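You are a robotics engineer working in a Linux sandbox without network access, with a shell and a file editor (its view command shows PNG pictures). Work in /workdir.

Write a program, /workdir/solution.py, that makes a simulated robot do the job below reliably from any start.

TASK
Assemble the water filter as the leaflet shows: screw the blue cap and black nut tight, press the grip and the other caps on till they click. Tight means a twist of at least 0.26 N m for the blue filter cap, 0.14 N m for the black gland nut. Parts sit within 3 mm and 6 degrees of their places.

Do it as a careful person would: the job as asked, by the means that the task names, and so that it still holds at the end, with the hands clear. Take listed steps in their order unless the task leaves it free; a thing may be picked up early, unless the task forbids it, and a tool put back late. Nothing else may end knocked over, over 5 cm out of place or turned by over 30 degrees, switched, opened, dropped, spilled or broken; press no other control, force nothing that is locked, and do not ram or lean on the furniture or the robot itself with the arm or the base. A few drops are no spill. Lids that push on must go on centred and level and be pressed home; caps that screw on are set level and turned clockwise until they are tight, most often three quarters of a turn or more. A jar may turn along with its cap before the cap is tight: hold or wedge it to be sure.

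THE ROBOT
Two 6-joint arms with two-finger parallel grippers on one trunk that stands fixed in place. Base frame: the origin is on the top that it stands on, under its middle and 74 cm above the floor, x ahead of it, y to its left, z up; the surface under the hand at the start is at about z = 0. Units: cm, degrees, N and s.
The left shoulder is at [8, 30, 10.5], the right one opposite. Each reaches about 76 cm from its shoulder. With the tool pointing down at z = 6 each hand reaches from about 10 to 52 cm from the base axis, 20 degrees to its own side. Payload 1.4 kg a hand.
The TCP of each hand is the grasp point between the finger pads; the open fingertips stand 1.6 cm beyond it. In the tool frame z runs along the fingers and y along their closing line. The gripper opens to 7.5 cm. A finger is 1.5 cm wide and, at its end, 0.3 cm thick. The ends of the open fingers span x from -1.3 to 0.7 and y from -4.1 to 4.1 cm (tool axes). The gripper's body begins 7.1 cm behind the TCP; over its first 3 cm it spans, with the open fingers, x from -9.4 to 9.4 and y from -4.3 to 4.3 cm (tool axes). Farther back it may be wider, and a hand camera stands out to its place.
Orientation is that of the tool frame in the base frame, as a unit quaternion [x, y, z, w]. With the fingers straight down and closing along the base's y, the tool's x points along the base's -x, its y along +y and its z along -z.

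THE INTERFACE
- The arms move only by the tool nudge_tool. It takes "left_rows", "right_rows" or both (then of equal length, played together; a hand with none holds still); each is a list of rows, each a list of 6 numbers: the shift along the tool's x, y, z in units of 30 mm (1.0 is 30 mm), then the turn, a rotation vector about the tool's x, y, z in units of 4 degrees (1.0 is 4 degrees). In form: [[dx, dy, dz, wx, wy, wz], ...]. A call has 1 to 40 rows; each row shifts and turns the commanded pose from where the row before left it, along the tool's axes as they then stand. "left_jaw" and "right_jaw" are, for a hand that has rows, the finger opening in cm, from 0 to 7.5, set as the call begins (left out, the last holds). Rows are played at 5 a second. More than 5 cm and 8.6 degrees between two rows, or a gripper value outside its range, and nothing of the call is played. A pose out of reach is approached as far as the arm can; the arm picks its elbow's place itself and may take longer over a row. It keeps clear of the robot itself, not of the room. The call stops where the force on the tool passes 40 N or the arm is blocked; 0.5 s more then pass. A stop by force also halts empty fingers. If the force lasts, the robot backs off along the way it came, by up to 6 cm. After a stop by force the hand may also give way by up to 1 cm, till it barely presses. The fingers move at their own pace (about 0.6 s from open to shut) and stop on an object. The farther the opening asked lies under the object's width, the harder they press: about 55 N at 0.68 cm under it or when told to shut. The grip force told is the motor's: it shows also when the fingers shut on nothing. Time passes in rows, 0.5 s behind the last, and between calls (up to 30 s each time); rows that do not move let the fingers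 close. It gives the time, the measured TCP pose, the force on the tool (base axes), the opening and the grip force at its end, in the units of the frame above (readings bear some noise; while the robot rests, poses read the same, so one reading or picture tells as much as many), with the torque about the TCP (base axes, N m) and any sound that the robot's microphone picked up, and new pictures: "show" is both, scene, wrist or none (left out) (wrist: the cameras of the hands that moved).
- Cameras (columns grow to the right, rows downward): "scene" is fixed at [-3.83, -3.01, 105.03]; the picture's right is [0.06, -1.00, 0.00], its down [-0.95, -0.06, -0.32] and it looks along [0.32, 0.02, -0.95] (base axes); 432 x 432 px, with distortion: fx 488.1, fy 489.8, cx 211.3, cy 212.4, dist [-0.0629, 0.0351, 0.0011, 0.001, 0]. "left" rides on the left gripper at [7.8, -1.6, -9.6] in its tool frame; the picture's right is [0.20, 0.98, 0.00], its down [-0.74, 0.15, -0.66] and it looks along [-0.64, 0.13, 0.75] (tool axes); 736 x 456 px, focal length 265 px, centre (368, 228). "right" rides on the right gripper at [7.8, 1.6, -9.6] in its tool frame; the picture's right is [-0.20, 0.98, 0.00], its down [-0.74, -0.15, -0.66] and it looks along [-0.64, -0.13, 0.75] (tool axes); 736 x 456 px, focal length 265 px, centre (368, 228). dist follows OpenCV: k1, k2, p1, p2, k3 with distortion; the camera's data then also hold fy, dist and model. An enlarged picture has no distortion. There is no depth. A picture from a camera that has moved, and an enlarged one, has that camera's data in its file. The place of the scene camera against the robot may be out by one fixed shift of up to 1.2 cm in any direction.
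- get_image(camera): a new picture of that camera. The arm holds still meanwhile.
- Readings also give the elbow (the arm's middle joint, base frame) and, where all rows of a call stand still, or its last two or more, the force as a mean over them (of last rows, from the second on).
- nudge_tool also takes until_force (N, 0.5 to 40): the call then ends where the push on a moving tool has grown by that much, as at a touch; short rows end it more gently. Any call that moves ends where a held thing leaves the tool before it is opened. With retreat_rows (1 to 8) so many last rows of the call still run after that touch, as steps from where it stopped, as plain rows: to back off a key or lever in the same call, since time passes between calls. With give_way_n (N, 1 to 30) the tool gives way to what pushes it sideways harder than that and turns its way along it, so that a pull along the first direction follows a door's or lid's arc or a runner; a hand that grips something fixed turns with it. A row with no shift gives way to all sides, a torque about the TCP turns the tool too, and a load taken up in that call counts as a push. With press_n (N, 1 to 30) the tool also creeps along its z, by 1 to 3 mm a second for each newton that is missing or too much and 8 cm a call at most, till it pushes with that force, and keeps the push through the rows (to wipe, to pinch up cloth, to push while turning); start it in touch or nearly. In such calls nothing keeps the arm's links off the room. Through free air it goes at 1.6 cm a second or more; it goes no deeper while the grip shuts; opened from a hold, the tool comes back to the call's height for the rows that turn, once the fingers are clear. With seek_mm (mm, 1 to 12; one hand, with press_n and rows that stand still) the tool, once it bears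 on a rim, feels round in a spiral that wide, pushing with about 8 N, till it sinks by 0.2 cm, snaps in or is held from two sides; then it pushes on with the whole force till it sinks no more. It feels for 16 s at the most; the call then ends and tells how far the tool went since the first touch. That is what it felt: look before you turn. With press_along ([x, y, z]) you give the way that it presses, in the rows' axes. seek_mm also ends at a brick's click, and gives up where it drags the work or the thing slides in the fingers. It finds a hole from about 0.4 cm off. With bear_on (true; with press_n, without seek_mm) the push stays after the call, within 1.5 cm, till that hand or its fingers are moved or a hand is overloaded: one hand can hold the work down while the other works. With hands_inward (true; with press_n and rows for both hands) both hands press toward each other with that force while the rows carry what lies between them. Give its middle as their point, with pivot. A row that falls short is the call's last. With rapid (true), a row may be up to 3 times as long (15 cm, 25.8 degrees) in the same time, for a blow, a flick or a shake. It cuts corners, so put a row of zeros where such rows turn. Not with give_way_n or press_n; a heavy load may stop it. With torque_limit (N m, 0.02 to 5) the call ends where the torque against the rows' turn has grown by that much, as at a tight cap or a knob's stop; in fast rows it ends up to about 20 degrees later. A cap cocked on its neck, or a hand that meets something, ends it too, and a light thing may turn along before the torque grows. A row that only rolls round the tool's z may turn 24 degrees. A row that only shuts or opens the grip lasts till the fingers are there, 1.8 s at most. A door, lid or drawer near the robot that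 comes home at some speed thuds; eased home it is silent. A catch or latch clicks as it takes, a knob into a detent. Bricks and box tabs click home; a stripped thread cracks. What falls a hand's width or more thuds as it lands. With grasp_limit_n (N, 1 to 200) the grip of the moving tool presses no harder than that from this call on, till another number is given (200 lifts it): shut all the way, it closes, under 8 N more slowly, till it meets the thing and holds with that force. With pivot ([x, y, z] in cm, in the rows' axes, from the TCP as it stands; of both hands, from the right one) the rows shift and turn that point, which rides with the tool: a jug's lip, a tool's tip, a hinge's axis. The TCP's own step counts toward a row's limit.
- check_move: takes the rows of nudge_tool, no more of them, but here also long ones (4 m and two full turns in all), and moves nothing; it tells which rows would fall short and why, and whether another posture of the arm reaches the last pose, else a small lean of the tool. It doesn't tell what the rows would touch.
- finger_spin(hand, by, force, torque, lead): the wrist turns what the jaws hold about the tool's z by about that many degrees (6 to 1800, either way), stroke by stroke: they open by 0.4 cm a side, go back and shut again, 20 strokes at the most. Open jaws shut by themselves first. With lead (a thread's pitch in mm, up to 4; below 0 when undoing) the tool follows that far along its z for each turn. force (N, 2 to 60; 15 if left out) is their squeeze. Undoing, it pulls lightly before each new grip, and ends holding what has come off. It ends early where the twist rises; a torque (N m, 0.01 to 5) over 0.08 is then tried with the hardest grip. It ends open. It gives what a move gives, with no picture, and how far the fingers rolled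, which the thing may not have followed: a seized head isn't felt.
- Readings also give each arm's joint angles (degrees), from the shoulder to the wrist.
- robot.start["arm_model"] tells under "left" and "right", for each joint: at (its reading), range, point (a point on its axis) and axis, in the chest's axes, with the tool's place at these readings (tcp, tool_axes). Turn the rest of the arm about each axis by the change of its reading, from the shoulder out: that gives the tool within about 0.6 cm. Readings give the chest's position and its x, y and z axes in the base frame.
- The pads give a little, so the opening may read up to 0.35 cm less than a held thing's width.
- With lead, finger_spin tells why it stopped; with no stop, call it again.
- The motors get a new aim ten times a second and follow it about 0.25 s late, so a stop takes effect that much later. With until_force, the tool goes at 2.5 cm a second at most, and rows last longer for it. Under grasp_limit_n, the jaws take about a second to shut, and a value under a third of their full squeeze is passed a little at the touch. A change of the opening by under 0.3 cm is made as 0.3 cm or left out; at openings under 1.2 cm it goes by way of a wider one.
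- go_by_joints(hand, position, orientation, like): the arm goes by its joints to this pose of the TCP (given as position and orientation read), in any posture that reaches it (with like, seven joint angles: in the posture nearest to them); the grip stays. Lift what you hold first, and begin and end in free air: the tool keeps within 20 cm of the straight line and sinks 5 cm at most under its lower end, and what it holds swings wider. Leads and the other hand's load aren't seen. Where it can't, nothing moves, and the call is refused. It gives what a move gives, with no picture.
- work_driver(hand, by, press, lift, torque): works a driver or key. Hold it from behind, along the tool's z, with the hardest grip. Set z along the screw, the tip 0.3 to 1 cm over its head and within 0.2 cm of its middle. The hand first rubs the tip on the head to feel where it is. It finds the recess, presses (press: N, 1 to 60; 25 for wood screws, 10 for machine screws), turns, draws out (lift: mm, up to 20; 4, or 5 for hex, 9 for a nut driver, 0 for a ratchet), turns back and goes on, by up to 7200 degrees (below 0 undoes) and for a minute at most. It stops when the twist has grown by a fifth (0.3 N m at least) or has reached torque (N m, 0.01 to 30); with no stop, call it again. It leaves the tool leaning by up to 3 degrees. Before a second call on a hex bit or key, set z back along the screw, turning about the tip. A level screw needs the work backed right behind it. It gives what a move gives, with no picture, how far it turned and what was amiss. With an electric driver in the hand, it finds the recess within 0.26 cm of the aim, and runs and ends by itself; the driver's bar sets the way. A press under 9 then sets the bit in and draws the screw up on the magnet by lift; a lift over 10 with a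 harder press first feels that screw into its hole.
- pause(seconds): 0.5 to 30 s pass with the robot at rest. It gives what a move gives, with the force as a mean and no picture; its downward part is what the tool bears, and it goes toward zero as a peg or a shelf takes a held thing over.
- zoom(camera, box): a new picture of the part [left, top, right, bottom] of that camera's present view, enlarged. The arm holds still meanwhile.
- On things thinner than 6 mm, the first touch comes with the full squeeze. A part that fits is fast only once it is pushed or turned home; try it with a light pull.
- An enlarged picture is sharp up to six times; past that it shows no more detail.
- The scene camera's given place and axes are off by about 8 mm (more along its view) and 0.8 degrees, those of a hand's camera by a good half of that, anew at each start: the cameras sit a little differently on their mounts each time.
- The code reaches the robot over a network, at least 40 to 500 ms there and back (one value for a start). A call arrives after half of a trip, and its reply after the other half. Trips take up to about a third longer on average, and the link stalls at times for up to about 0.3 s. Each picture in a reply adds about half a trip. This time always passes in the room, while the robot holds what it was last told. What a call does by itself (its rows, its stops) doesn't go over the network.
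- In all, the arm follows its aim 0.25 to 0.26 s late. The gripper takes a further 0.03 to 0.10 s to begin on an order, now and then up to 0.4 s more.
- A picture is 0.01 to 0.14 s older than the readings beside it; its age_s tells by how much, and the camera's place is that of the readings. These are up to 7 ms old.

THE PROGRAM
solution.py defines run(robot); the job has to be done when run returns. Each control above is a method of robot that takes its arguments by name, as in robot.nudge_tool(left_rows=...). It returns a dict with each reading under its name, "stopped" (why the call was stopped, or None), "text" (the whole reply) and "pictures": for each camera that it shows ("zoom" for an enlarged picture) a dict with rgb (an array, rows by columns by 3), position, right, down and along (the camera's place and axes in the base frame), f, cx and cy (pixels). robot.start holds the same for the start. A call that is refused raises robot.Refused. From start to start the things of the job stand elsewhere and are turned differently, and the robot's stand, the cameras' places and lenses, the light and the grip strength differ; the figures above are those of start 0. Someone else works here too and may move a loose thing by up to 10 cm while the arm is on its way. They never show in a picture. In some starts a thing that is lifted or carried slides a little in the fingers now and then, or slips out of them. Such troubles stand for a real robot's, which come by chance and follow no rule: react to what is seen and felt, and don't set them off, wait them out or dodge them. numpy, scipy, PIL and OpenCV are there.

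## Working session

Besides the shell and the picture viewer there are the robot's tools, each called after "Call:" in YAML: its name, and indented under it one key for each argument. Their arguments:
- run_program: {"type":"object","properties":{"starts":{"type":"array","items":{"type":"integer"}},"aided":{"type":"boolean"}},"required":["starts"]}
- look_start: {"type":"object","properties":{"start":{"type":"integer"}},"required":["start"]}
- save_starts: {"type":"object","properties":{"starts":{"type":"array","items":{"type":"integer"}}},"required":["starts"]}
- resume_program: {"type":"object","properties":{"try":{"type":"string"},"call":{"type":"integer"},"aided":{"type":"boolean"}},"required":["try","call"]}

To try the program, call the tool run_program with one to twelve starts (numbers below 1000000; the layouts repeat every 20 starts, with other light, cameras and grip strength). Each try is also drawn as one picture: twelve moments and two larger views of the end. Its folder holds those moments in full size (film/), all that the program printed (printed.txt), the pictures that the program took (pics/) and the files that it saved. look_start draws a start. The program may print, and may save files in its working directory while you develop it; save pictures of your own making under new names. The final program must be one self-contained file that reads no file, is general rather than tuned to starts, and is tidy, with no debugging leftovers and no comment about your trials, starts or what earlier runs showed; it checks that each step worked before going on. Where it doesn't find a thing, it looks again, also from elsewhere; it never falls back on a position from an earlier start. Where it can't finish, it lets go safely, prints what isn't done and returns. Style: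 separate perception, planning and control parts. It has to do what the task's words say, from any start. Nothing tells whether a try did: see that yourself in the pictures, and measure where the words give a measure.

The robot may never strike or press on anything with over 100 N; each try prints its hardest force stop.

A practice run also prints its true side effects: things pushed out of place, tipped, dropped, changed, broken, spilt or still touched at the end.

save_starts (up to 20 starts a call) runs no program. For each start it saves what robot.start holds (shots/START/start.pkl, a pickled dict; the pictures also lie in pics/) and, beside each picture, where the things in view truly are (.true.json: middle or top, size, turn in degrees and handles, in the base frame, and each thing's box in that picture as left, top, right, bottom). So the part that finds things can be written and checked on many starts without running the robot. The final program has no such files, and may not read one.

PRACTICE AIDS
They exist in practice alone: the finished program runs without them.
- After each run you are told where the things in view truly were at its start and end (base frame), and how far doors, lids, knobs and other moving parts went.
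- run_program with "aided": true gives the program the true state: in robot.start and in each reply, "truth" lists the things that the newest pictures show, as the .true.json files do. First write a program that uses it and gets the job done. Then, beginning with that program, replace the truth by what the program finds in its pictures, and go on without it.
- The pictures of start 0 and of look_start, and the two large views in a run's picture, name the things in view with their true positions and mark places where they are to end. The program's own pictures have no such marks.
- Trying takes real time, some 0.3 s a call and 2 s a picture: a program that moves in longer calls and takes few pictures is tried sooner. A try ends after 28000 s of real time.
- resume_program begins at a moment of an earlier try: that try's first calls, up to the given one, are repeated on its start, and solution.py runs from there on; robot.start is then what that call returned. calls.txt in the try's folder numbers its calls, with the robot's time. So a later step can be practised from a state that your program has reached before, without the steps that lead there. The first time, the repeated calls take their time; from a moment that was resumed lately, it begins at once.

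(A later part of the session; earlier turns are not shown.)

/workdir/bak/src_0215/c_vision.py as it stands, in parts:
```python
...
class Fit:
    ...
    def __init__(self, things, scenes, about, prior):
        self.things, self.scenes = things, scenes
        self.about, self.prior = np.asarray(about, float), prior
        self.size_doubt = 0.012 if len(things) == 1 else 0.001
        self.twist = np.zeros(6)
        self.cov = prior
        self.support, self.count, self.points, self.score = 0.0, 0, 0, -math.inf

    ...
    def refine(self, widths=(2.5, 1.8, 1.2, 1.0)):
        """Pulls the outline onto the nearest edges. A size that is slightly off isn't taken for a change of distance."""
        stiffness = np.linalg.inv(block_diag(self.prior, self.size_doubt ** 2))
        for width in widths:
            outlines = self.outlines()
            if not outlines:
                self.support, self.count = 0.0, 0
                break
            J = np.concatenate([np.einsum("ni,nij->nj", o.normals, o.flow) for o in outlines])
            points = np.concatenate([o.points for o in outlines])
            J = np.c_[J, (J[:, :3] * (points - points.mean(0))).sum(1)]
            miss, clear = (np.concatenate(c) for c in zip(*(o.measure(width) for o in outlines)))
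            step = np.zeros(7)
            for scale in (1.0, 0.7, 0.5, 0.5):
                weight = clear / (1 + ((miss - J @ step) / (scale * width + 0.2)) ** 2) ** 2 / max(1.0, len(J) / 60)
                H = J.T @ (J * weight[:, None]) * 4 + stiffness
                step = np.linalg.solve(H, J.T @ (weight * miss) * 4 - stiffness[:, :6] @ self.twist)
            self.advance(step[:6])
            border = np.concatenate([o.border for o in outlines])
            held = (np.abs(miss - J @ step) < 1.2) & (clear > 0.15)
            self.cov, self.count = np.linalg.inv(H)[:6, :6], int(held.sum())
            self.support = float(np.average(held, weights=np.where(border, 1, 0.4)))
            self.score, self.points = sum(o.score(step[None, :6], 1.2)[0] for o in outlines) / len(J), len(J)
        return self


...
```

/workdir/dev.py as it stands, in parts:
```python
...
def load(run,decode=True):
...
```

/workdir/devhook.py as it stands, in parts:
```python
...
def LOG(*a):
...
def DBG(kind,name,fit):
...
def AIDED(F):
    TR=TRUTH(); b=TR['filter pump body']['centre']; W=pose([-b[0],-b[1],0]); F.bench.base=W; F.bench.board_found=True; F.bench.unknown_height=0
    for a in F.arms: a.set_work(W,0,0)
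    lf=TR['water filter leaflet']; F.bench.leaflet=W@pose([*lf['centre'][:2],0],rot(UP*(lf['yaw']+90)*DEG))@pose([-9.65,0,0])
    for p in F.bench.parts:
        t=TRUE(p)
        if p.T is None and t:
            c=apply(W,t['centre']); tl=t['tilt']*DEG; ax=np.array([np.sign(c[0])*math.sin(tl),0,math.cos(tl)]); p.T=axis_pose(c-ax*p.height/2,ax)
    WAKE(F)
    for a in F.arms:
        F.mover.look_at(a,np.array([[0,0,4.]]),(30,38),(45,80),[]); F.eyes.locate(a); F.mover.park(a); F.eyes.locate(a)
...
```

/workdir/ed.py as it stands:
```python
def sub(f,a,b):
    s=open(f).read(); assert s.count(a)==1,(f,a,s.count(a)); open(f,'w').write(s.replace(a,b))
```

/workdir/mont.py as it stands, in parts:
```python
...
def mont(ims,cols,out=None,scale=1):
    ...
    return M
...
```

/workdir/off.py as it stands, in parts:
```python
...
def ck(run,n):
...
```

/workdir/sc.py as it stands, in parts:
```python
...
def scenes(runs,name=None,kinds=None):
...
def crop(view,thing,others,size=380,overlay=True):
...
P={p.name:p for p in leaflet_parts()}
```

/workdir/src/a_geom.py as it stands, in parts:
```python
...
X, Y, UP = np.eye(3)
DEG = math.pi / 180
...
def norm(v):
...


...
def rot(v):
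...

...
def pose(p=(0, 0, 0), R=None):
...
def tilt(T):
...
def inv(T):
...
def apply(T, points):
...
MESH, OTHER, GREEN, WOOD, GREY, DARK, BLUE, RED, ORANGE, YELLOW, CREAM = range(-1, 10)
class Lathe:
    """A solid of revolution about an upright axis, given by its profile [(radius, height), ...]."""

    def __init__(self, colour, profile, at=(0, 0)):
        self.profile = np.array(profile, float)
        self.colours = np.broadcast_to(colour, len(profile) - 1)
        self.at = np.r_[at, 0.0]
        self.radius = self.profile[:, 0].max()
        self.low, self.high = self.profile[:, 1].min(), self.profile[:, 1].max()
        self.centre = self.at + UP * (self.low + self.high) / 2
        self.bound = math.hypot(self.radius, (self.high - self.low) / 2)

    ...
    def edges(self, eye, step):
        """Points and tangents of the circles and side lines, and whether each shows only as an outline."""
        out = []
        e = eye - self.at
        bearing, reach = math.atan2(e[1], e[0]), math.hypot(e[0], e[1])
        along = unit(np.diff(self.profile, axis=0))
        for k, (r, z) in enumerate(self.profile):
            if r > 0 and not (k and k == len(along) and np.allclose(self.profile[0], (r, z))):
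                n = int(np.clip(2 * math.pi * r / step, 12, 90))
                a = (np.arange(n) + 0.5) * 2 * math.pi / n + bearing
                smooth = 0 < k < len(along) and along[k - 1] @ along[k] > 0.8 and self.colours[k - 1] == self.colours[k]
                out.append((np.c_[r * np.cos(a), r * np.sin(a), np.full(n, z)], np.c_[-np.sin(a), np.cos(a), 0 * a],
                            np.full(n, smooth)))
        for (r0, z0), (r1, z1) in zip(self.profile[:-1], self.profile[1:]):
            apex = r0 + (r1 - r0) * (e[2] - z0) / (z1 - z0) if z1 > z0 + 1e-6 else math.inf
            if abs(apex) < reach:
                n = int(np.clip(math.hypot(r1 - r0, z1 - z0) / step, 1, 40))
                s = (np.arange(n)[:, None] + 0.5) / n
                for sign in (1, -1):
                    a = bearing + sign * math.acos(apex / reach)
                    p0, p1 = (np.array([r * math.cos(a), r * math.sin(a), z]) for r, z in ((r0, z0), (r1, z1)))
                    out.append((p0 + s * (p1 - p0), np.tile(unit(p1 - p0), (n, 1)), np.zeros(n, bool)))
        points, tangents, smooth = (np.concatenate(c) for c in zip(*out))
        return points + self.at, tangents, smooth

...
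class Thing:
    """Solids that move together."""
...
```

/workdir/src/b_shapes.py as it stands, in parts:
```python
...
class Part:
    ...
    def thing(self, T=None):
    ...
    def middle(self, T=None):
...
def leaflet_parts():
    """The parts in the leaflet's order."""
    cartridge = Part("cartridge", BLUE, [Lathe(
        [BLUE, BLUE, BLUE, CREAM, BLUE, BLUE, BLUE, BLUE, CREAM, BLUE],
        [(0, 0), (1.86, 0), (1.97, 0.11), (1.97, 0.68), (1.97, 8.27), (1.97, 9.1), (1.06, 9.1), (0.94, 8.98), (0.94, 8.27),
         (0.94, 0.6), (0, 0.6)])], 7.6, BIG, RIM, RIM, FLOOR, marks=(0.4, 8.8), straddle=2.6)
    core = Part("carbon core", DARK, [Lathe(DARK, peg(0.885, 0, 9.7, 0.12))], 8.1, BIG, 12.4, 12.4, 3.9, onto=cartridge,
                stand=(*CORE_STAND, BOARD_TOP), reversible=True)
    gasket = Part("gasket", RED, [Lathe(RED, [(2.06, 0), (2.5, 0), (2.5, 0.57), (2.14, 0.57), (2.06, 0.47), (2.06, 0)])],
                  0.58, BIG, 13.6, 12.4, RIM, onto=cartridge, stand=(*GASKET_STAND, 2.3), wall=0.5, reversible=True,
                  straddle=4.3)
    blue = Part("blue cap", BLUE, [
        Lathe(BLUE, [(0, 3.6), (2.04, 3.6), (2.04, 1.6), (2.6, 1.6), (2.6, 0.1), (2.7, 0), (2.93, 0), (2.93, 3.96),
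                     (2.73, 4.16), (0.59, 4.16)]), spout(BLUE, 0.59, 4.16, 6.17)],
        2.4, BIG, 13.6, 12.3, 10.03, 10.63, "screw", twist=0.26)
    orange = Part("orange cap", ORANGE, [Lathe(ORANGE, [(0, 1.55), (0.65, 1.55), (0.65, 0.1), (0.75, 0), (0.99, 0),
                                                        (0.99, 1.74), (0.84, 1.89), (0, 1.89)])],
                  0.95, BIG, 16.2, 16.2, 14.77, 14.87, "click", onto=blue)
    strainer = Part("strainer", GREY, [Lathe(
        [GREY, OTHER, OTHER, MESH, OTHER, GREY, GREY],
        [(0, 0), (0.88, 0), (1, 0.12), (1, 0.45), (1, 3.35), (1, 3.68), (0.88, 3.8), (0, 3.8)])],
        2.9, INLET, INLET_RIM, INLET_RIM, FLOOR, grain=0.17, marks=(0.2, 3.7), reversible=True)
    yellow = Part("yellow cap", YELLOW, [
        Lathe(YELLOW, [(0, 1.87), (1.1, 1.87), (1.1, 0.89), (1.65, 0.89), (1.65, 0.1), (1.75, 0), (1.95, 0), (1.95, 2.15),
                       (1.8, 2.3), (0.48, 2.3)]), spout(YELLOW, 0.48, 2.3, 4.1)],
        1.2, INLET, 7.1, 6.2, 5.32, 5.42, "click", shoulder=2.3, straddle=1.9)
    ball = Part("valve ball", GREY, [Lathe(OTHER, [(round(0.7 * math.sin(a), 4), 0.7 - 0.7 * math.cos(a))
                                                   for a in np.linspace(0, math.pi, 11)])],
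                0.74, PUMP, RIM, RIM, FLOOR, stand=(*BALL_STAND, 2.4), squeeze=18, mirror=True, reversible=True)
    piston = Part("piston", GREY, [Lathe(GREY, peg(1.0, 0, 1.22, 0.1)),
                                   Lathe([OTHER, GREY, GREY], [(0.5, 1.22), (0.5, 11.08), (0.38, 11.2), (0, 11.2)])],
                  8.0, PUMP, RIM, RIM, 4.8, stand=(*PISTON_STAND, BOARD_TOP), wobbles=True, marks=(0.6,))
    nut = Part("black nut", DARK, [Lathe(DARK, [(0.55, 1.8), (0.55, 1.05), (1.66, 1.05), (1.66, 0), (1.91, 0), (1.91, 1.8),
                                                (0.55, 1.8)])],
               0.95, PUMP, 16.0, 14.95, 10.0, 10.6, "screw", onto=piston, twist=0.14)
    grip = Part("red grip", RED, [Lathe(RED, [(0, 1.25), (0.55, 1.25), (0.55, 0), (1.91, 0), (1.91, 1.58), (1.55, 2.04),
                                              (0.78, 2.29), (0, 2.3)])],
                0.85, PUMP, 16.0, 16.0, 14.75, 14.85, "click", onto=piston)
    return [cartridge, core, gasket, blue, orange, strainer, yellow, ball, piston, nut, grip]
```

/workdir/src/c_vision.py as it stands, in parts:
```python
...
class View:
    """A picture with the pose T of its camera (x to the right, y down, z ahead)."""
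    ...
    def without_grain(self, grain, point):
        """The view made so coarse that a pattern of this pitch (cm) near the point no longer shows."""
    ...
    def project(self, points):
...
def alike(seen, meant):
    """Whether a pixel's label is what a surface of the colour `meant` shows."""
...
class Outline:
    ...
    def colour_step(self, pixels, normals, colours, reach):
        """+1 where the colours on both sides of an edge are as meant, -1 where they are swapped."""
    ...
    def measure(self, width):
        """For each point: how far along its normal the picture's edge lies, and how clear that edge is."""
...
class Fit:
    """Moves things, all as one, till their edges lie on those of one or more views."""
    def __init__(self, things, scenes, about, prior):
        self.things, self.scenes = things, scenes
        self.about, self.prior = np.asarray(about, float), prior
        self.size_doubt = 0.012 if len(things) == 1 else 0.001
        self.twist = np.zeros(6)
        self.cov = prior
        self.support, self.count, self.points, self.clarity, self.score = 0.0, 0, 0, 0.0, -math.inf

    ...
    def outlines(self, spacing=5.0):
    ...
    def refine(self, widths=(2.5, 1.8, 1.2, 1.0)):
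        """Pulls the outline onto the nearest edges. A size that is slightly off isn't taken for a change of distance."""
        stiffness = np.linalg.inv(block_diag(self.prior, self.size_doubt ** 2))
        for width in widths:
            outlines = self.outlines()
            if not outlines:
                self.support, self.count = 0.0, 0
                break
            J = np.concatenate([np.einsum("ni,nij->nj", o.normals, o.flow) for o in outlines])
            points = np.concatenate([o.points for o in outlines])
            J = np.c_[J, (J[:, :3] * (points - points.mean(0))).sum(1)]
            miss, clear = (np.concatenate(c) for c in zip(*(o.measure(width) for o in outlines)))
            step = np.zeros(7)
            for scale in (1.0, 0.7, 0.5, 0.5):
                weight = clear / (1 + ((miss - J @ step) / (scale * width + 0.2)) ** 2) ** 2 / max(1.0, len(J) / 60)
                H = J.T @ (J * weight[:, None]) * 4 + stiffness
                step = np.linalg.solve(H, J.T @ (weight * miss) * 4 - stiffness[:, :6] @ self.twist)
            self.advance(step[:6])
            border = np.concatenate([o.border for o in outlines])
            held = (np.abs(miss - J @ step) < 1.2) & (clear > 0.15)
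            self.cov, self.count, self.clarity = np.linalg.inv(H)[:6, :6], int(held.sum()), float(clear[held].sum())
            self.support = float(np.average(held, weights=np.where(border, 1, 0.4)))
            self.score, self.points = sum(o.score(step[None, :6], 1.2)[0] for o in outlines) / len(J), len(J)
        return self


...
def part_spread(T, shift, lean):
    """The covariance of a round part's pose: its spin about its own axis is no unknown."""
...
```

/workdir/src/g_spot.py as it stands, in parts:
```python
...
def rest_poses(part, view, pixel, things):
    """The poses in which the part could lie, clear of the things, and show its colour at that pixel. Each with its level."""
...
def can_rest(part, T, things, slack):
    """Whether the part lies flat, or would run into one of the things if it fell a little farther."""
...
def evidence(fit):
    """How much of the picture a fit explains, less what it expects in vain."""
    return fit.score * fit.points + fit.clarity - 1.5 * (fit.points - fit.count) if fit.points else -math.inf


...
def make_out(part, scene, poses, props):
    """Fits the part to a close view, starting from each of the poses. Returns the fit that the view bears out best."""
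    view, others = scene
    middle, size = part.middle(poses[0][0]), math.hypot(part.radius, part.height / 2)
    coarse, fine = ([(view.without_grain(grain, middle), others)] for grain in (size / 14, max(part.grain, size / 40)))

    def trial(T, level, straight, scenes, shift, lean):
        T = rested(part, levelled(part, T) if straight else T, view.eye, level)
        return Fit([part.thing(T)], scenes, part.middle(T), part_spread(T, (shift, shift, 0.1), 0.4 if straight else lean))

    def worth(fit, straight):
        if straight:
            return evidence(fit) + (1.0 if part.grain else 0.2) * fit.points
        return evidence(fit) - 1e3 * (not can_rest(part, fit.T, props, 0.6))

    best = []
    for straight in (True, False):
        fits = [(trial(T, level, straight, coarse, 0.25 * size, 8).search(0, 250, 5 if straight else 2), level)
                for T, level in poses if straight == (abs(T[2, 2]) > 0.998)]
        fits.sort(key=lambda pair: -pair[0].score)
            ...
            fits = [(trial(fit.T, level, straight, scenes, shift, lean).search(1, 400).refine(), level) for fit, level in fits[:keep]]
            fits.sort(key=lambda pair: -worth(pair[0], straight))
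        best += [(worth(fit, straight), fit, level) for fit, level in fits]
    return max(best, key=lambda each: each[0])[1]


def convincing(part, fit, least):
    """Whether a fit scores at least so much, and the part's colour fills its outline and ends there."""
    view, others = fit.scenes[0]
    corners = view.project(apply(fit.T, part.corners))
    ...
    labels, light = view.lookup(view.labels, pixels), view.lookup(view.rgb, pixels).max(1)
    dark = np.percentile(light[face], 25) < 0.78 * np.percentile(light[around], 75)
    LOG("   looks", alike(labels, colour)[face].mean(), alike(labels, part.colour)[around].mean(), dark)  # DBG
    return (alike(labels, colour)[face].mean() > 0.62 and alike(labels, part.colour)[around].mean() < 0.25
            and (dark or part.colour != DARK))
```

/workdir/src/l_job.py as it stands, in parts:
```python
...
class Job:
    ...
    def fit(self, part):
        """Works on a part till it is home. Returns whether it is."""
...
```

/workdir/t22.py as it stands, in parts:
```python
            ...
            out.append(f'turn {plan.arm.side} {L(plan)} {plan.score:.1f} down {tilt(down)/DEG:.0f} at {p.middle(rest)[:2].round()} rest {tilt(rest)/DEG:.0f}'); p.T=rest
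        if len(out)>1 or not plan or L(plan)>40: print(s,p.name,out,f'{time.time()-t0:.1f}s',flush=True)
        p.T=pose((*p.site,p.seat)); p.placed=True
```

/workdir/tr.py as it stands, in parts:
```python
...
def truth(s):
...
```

```bash
cd /workdir; export OMP_NUM_THREADS=1 OPENBLAS_NUM_THREADS=1; cp src/g_spot.py bak/g_spot_old.py; cat > t23.py <<'EOF'
# make_out on all recorded examine scenes whose fit lay near the layout's true place
from sc import *
import src.g_spot as G_
from src.g_spot import *
import sys,tr,pickle
G_.LOG=lambda *a:LOOK.__setitem__(0,a[1:]); LOOK=[0]
NAMES={'cartridge':'cartridge','blue cap':'blue','orange cap':'orange','strainer':'strainer','yellow cap':'yellow','black nut':'nut','red grip':'grip'}
k=int(sys.argv[1]); tag=sys.argv[2]; only=sys.argv[3] if len(sys.argv)>3 else None; out={}; ims=[]
import off
GA={}
for j,(run,n,kind,nm,T,S) in enumerate(scenes('02[2-9]_*',only,('examine',))):
    if j%2!=k: continue
    s=int(run.split('start')[1]); TR=tr.truth(s); b=np.r_[TR['filter pump body']['centre'][:2],0]
    t=[v for q,v in TR.items() if NAMES.get(nm,'#') in q.split()]
    if not t: continue
    p=P[nm]; c=np.array(t[0]['centre'])-b; tl=t[0]['tilt']; v,o=S[0]
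    if run not in GA:
        cks=glob.glob(f'runs/{run}/ck_*.pkl'); L=load(run,False)
        GA[run]=({a.side:a.gains for a in off.ck(run,int(cks[0].split('_')[-1][:-4])).arms} if cks and run[:3]>'022' else None,[kw.get('camera') for _,kw,_ in L])
    if GA[run][0] is None: continue
    v=View(dict(rgb=v.rgb,f=v.f,cx=v.centre[0]+.5,cy=v.centre[1]+.5),v.T,GA[run][0][GA[run][1][n]])
    real=norm(p.middle(T)-c)<1.8
    things=[x for x in o if not(len(x.solids)==5 and isinstance(x.solids[0],Hull) and x.solids[0].colours[0]==DARK)]
    mark=apply(T,UP*(p.marks[-1] if p.marks else p.height/2))
    poses=rest_poses(p,v,v.project(mark)+np.random.default_rng(n).normal(size=2)*.15*v.f/norm(mark-v.eye),things)
    if not poses: continue
    t0=time.time(); fit=make_out(p,(v,o),poses,things); LOOK[0]=None; ok=convincing(p,fit,.6); tt=tilt(fit.T)/DEG; e=norm(p.middle(fit.T)-c)
    bad=real and (e>1.2 or min(abs(tt-tl),abs(180-tt-tl) if p.reversible else 999)>8 or not ok) or (not real and ok)
    out[run,n]=(nm,real,ok,tt,tl,e,fit.score,fit.support)
    if bad or (nm=='orange cap' and tl==90):
        print(run[-3:],n,nm,'real' if real else 'other',ok,'tilt',round(tt),tl,'e',round(e,2),'sc',round(fit.score,2),'sup',round(fit.support,2),fit.T[:3,2],np.array(LOOK[0] or [],float),f'{time.time()-t0:.1f}s',flush=True)
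        im=crop(v,p.thing(fit.T),o,300); cv2.putText(im,f'{run[-3:]} {n} {nm} {tt:.0f}/{tl} {ok}',(3,15),0,.5,(0,0,255),1); ims.append(im)
print(len(out),'scenes'); pickle.dump(out,open(f'v/t23_{tag}{k}.pkl','wb'))
if ims: mont(ims,6,f'v/{"ab"[k]}.jpg')
EOF
python - <<'EOF'
from ed import sub
sub('src/a_geom.py','smooth = 0 < k < len(along) and along[k - 1] @ along[k] > 0.8 and self.colours[k - 1] == self.colours[k]',
 'smooth = 0 < k < len(along) and 0.8 < along[k - 1] @ along[k] < 0.9999 and self.colours[k - 1] == self.colours[k]')
sub('src/a_geom.py','"""A solid of revolution about an upright axis, given by its profile [(radius, height), ...]."""','"""A solid of revolution about an upright axis, given by its profile [(radius, height), ...].\n\n    A point of the profile at which it doesn\'t bend is a seam."""')
sub('src/b_shapes.py','(0.99, 1.74), (0.84, 1.89)','(0.99, 1.55), (0.99, 1.74), (0.84, 1.89)')
f='src/g_spot.py'
sub(f,'''    """How much of the picture a fit explains, less what it expects in vain."""
    return fit.score * fit.points + fit.clarity - 1.5 * (fit.points - fit.count) if fit.points else -math.inf
''','''    """The length of the picture's edges that a fit explains, less what it expects in vain; and its outline's length."""
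    explained, length = 0.0, 0.0
    for outline in fit.outlines():
        miss, clear = outline.measure(1.0)
        step = outline.colour_step(outline.pixels, outline.normals, outline.colours, 2.8)
        share = 1 / (np.linalg.norm(outline.pixels[:, None] - outline.pixels, axis=2) < 2.6).sum(1)
        explained += share @ (np.where((np.abs(miss) < 1.2) & (clear > 0.15), 0.9 + clear, -1.4) + step)
        length += share.sum()
    return explained if length else -math.inf, length
''')
sub(f,'''        if straight:
            return evidence(fit) + (1.0 if part.grain else 0.2) * fit.points
        return evidence(fit) - 1e3 * (not can_rest(part, fit.T, props, 0.6))
''','''        explained, length = evidence(fit)
        if straight:
            return explained + (1.0 if part.grain else 0.2) * length
        return explained - 0.8 * length * (not can_rest(part, fit.T, props, 0.6))
''')
sub(f,'''            fits.sort(key=lambda pair: -worth(pair[0], straight))
        best += [(worth(fit, straight), fit, level) for fit, level in fits]
''','''            fits.sort(key=lambda pair: -worth(pair[0], straight))
        best += [(worth(fit, straight), fit) for fit, _ in fits[:1]]
''')
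sub(f,'''    dark = np.percentile(light[face], 25) < 0.78 * np.percentile(light[around], 75)
    LOG("   looks", alike(labels, colour)[face].mean(), alike(labels, part.colour)[around].mean(), dark)  # DBG
    return (alike(labels, colour)[face].mean() > 0.62 and alike(labels, part.colour)[around].mean() < 0.25
            and (dark or part.colour != DARK))''','''    filled, spilt = alike(labels, colour), alike(labels, part.colour)
    if part.colour == DARK:
        shade = light / np.percentile(light[around], 75)
        filled, spilt = (filled & (shade < 0.85)) | (shade < 0.5), spilt & (shade < 0.85)
    LOG("   looks", filled[face].mean(), spilt[around].mean())  # DBG
    return filled[face].mean() > (0.35 if fit.support > 0.8 else 0.6) and spilt[around].mean() < 0.25''')
sub('src/c_vision.py','self.support, self.count, self.points, self.clarity, self.score = 0.0, 0, 0, 0.0, -math.inf','self.support, self.count, self.points, self.score = 0.0, 0, 0, -math.inf')
sub('src/c_vision.py','self.cov, self.count, self.clarity = np.linalg.inv(H)[:6, :6], int(held.sum()), float(clear[held].sum())','self.cov, self.count = np.linalg.inv(H)[:6, :6], int(held.sum())')
EOF
(timeout 560 python t23.py 0 new > v/o0.txt 2>&1 &  timeout 560 python t23.py 1 new > v/o1.txt 2>&1; wait); cat v/o0.txt v/o1.txt
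```

```text
200 34 strainer real False tilt 0 0 e 0.06 sc 1.24 sup 0.67 [0. 0. 1.] [] 1.1s
201 134 blue cap other True tilt 0 0 e 5.17 sc 0.99 sup 0.82 [0.   0.01 1.  ] [0.99 0.  ] 1.4s
201 142 blue cap other True tilt 0 0 e 5.37 sc 1.02 sup 0.79 [ 0. -0.  1.] [0.85 0.  ] 2.4s
205 459 red grip other True tilt 0 0 e 6.13 sc 1.38 sup 0.83 [-0.01  0.    1.  ] [0.92 0.  ] 1.5s
205 465 red grip other True tilt 0 0 e 5.88 sc 1.32 sup 0.76 [ 0. -0.  1.] [0.95 0.  ] 1.5s
206 26 orange cap real True tilt 88 90 e 0.09 sc 0.96 sup 0.8 [-0.97  0.23  0.03] [0.97 0.01] 2.2s
206 237 orange cap real True tilt 88 90 e 0.07 sc 1.03 sup 0.78 [ 0.97 -0.23  0.04] [0.97 0.01] 2.4s
206 241 orange cap real True tilt 88 90 e 0.07 sc 1.02 sup 0.78 [ 0.97 -0.23  0.04] [0.93 0.01] 2.4s
207 19 yellow cap real True tilt 124 128 e 1.22 sc 0.69 sup 0.54 [-0.01  0.83 -0.55] [0.98 0.01] 2.0s
207 250 orange cap other True tilt 0 0 e 17.27 sc 0.93 sup 0.84 [-0.   -0.01  1.  ] [0.59 0.  ] 1.7s
207 255 orange cap other True tilt 0 0 e 17.27 sc 0.98 sup 0.89 [-0. -0.  1.] [0.42 0.  ] 1.7s
207 261 orange cap other True tilt 0 0 e 17.19 sc 1.17 sup 0.88 [0.01 0.   1.  ] [0.9 0. ] 1.9s
207 539 red grip other True tilt 0 0 e 8.0 sc 1.35 sup 0.85 [-0. -0.  1.] [0.94 0.  ] 1.6s
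211 456 black nut other True tilt 180 0 e 41.21 sc 0.83 sup 0.76 [ 0. -0. -1.] [0.99 0.18] 1.5s
211 463 black nut other True tilt 180 0 e 41.2 sc 0.84 sup 0.69 [ 0. -0. -1.] [0.99 0.02] 2.2s
211 470 black nut other True tilt 180 0 e 41.13 sc 0.76 sup 0.62 [ 0.  0. -1.] [0.98 0.17] 1.6s
211 480 black nut other True tilt 180 0 e 41.17 sc 0.89 sup 0.69 [-0. -0. -1.] [0.99 0.02] 1.5s
211 487 black nut other True tilt 180 0 e 41.15 sc 0.78 sup 0.66 [-0.  0. -1.] [0.99 0.21] 1.7s
215 57 blue cap other True tilt 141 140 e 0.28 sc 1.08 sup 0.79 [-0.24  0.59 -0.77] [0.97 0.  ] 1.1s
215 159 blue cap other True tilt 139 140 e 2.28 sc 0.83 sup 0.85 [ 0.36  0.54 -0.76] [0.95 0.  ] 1.7s
t61 26 cartridge other True tilt 15 0 e 16.46 sc 1.11 sup 0.77 [0.11 0.23 0.97] [0.92 0.  ] 1.4s
141 scenes
201 139 blue cap other True tilt 0 0 e 5.2 sc 0.97 sup 0.83 [0. 0. 1.] [0.93 0.  ] 1.7s
203 48 cartridge other True tilt 88 51 e 26.84 sc 1.65 sup 0.97 [-0.49 -0.87  0.04] [0.99 0.01] 1.7s
205 457 red grip real True tilt 0 0 e 6.16 sc 1.43 sup 0.86 [-0.01  0.    1.  ] [0.92 0.  ] 1.7s
205 462 red grip other True tilt 0 0 e 5.95 sc 1.3 sup 0.79 [-0. -0.  1.] [0.93 0.  ] 1.9s
205 483 red grip other True tilt 0 0 e 15.75 sc 1.44 sup 0.9 [-0. -0.  1.] [0.98 0.  ] 1.1s
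206 235 orange cap real True tilt 87 90 e 0.06 sc 1.0 sup 0.79 [ 0.97 -0.23  0.04] [0.96 0.01] 1.8s
206 239 orange cap real True tilt 87 90 e 0.07 sc 1.0 sup 0.78 [ 0.97 -0.23  0.04] [0.97 0.01] 2.2s
206 243 orange cap real True tilt 87 90 e 0.08 sc 0.99 sup 0.76 [ 0.97 -0.23  0.04] [0.95 0.01] 1.8s
207 252 orange cap other True tilt 0 0 e 17.27 sc 0.94 sup 0.88 [-0.   -0.01  1.  ] [0.55 0.  ] 1.8s
207 258 orange cap other True tilt 0 0 e 17.21 sc 1.04 sup 0.89 [-0.01 -0.    1.  ] [0.67 0.  ] 1.2s
207 342 yellow cap other True tilt 90 128 e 26.64 sc 1.27 sup 0.85 [ 0.66  0.75 -0.  ] [0.96 0.02] 1.7s
207 542 red grip other True tilt 0 0 e 7.92 sc 1.36 sup 0.88 [-0. -0.  1.] [0.98 0.  ] 1.1s
210 131 blue cap real True tilt 54 18 e 1.59 sc 1.2 sup 0.88 [-0.81  0.03  0.59] [0.97 0.  ] 1.6s
211 321 yellow cap other True tilt 90 128 e 17.18 sc 1.26 sup 0.95 [-0.18  0.98  0.01] [0.95 0.02] 2.4s
211 452 black nut other True tilt 180 0 e 41.09 sc 0.78 sup 0.63 [ 0.  0. -1.] [0.92 0.01] 2.0s
211 467 black nut other True tilt 0 0 e 41.14 sc 0.92 sup 0.74 [0. 0. 1.] [0.96 0.03] 1.4s
211 474 black nut other True tilt 0 0 e 41.19 sc 0.96 sup 0.78 [0. 0. 1.] [0.79 0.09] 1.4s
211 483 black nut other True tilt 180 0 e 41.13 sc 0.84 sup 0.65 [-0.    0.01 -1.  ] [0.97 0.02] 1.4s
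215 155 blue cap other True tilt 135 140 e 1.68 sc 0.71 sup 0.55 [ 0.37 -0.61 -0.7 ] [0.92 0.07] 1.5s
215 175 blue cap other True tilt 92 140 e 15.5 sc 1.12 sup 0.74 [ 0.34  0.94 -0.04] [0.99 0.02] 1.6s
217 31 orange cap real False tilt 0 0 e 0.1 sc 0.81 sup 0.92 [-0.01  0.    1.  ] [1.   0.32] 1.5s
t61 25 cartridge other True tilt 129 0 e 15.41 sc 0.86 sup 0.69 [-0.77 -0.03 -0.64] [0.7 0. ] 0.7s
141 scenes
```

```bash
cd /workdir; python - <<'EOF'
import cv2
from mont import mont
a=cv2.imread('v/a.jpg'); b=cv2.imread('v/b.jpg')
g=lambda im,k: im[k//6*300:k//6*300+300,k%6*300:k%6*300+300]
mont([g(a,k) for k in(0,5,8,18,19,20)]+[g(b,k) for k in (15,16,18,19,20,21)],6,'v/c.jpg')
EOF
grep -E "^\[(2[0-9]) " runs/023_start61/dbg.txt | grep -E "examine|made|looks|FOUND" | cut -c1-140 | head -20;  grep -A22 "SAVE blue" runs/023_start215/dbg.txt | grep -E "PLAN|made|TROU|grip|lift" | cut -c1-140
```

```text
[20 20s 2m]     examine strainer [ 0.   -0.    0.02] [-0.11  0.27 -0.  ] sup 0.29 21 sc 0.41
[20 20s 2m]    made out [  8.44 -22.12   3.42] 0.29
[21 20s 2m]     examine orange cap [ 0. -0. -0.] [-0.35 -0.21  0.  ] sup 0.89 59 sc 1.16
[21 20s 2m]    made out [ 13.02 -31.86   2.44] 0.41
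[21 20s 2m]    looks 0.86 0.01 False
[21 20s 2m] FOUND orange cap [ 13.02 -31.86   2.44] 0.41
[23 20s 3m]     examine blue cap [-0.03 -0.02  0.01] [ 0.24  1.82 -1.08] sup 0.69 20 sc 1.42
[23 20s 3m]    made out [-13.13 -17.99   2.74] 141.52
[24 20s 3m]     examine cartridge [-0.   -0.01  0.  ] [-0.01  0.01  0.01] sup 0.58 81 sc 0.66
[24 20s 3m]    made out [ 15.36 -22.     4.75] 40.03
[25 20s 3m]     examine cartridge [0.01 0.01 0.  ] [-0.23 -0.02  0.  ] sup 0.4 56 sc 0.3
[25 20s 3m]    made out [ 19.36 -10.02   4.55] 0.24
[26 20s 3m]     examine cartridge [ 0.   -0.   -0.01] [-0.03 -0.2  -0.  ] sup 0.47 35 sc 0.66
[26 20s 3m]    made out [-11.12 -15.97   4.54] 179.8
[27 20s 3m]     examine black nut [-0.  0.  0.] [ 0.06  0.29 -0.  ] sup 0.46 81 sc 0.46
[27 20s 3m]    made out [  4.56 -13.47   2.6 ] 6.28
[28 20s 3m]     examine strainer [ 0.    0.01 -0.  ] [0.16 0.17 0.  ] sup 0.48 18 sc 0.73
[28 20s 3m]    made out [-11.02 -18.02   1.9 ] 0.24
[29 20s 4m]     examine strainer [-0.01  0.   -0.01] [-0.03 -0.07 -0.  ] sup 0.37 24 sc 0.51
[29 20s 4m]    made out [  3.51 -13.8    3.39] 0.08
[151 241s 18m] PLAN blue cap right 45.0 4.24
[155 254s 19m]    made out [-18.09 -28.74   2.75] 139.21
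[155 254s 19m] PLAN blue cap right 100.0 2.53
[159 281s 20m]    made out [-18.1  -28.76   2.76] 139.29
[162 290s 20m] gripped 5.72 59.8 [2.2 0.  0.1]
[164 292s 20m] lifted 5.72 59.8 [ 0.07  0.01 -0.07  0.    0.01  0.01]
[171 305s 21m] PLAN blue cap right 55.0 3.92
```

View /workdir/v/c.jpg

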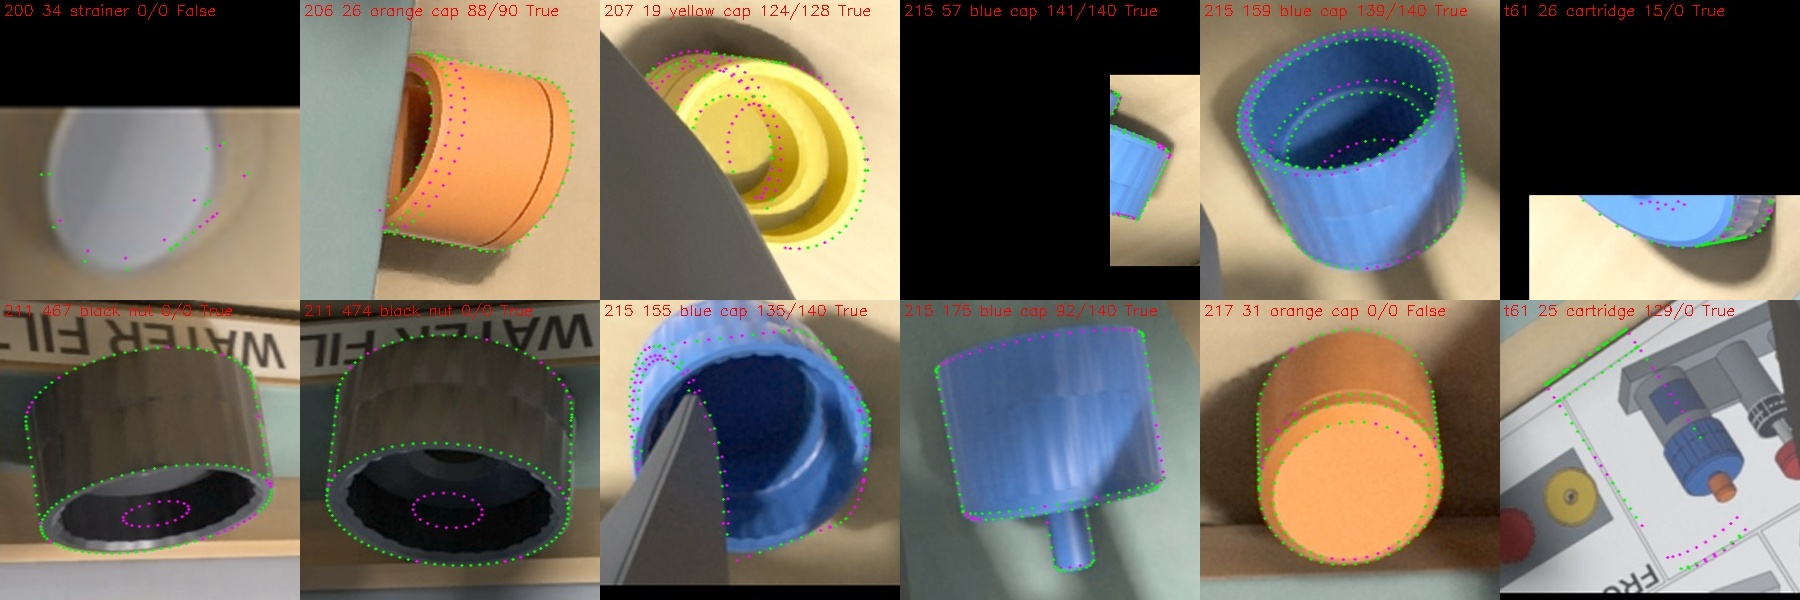

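```bash
cd /workdir; export OMP_NUM_THREADS=1 OPENBLAS_NUM_THREADS=1; python - <<'EOF'
from sc import *
from src.g_spot import *
ims=[]; p=P['black nut']
A=[a for a in scenes('023_start211','black nut',('examine',)) if a[1] in(452,456,463,467,470,474,480,483)]
size=math.hypot(p.radius,p.height/2)
def twin(T): return T@pose(UP*p.height,rot(X*math.pi))
def ev(prof,draw=False):
    s=[Lathe(DARK,prof)]; out=[]
    for run,n,kind,nm,T,Sc in A:
        v,o=Sc[0]; w=v.without_grain(size/40,p.middle(T)); T0=T if T[2,2]<0 else twin(T); r=[]
        for T1 in (T0,twin(T0)):
            f=Fit([Thing(s,T1)],[(w,o)],p.middle(T0),part_spread(T0,(.1,.1,.1),.5)).refine(); r.append(evidence(f)[0])
            if draw and T1 is T0: ims.append(crop(v,Thing(s,f.T),o,400))
        out.append(round(r[0]-r[1]))
    return out
print(ev([(0.55, 1.8), (0.55, 1.05), (1.66, 1.05), (1.66, 0), (1.91, 0), (1.91, 1.8),(0.55, 1.8)],True))
for ri in (1.62,1.66,1.7,1.74):
  for d in (1.05,1.2,1.35):
    print(ri,d,ev([(0.55, 1.8), (0.55, d), (ri, d), (ri, 0), (1.91, 0), (1.91, 1.8),(0.55, 1.8)]))
mont(ims,4,'v/a.jpg')
EOF
```

```text
[35, 33, 56, -39, -7, -77, 73, 4]
1.62 1.05 [19, -12, 17, -55, 34, -61, 32, -63]
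1.62 1.2 [69, -9, 52, -55, -14, -45, 59, -59]
1.62 1.35 [48, 5, 47, -53, -3, -49, 59, -43]
1.66 1.05 [35, 33, 56, -39, -7, -77, 73, 4]
1.66 1.2 [16, 35, 46, -33, -43, -62, 39, -12]
1.66 1.35 [-2, 47, 18, -16, -55, -68, 15, 3]
1.7 1.05 [-84, 58, -40, 15, -34, 53, -66, 51]
1.7 1.2 [47, 25, 35, 2, -116, 10, 26, 23]
1.7 1.35 [-44, 41, 10, 25, -88, 19, 12, 35]
1.74 1.05 [20, 62, 27, 59, -19, 114, 65, 70]
1.74 1.2 [78, 28, 84, 13, -50, 67, 59, 28]
1.74 1.35 [130, 46, 163, 30, -74, 59, 131, 54]
```

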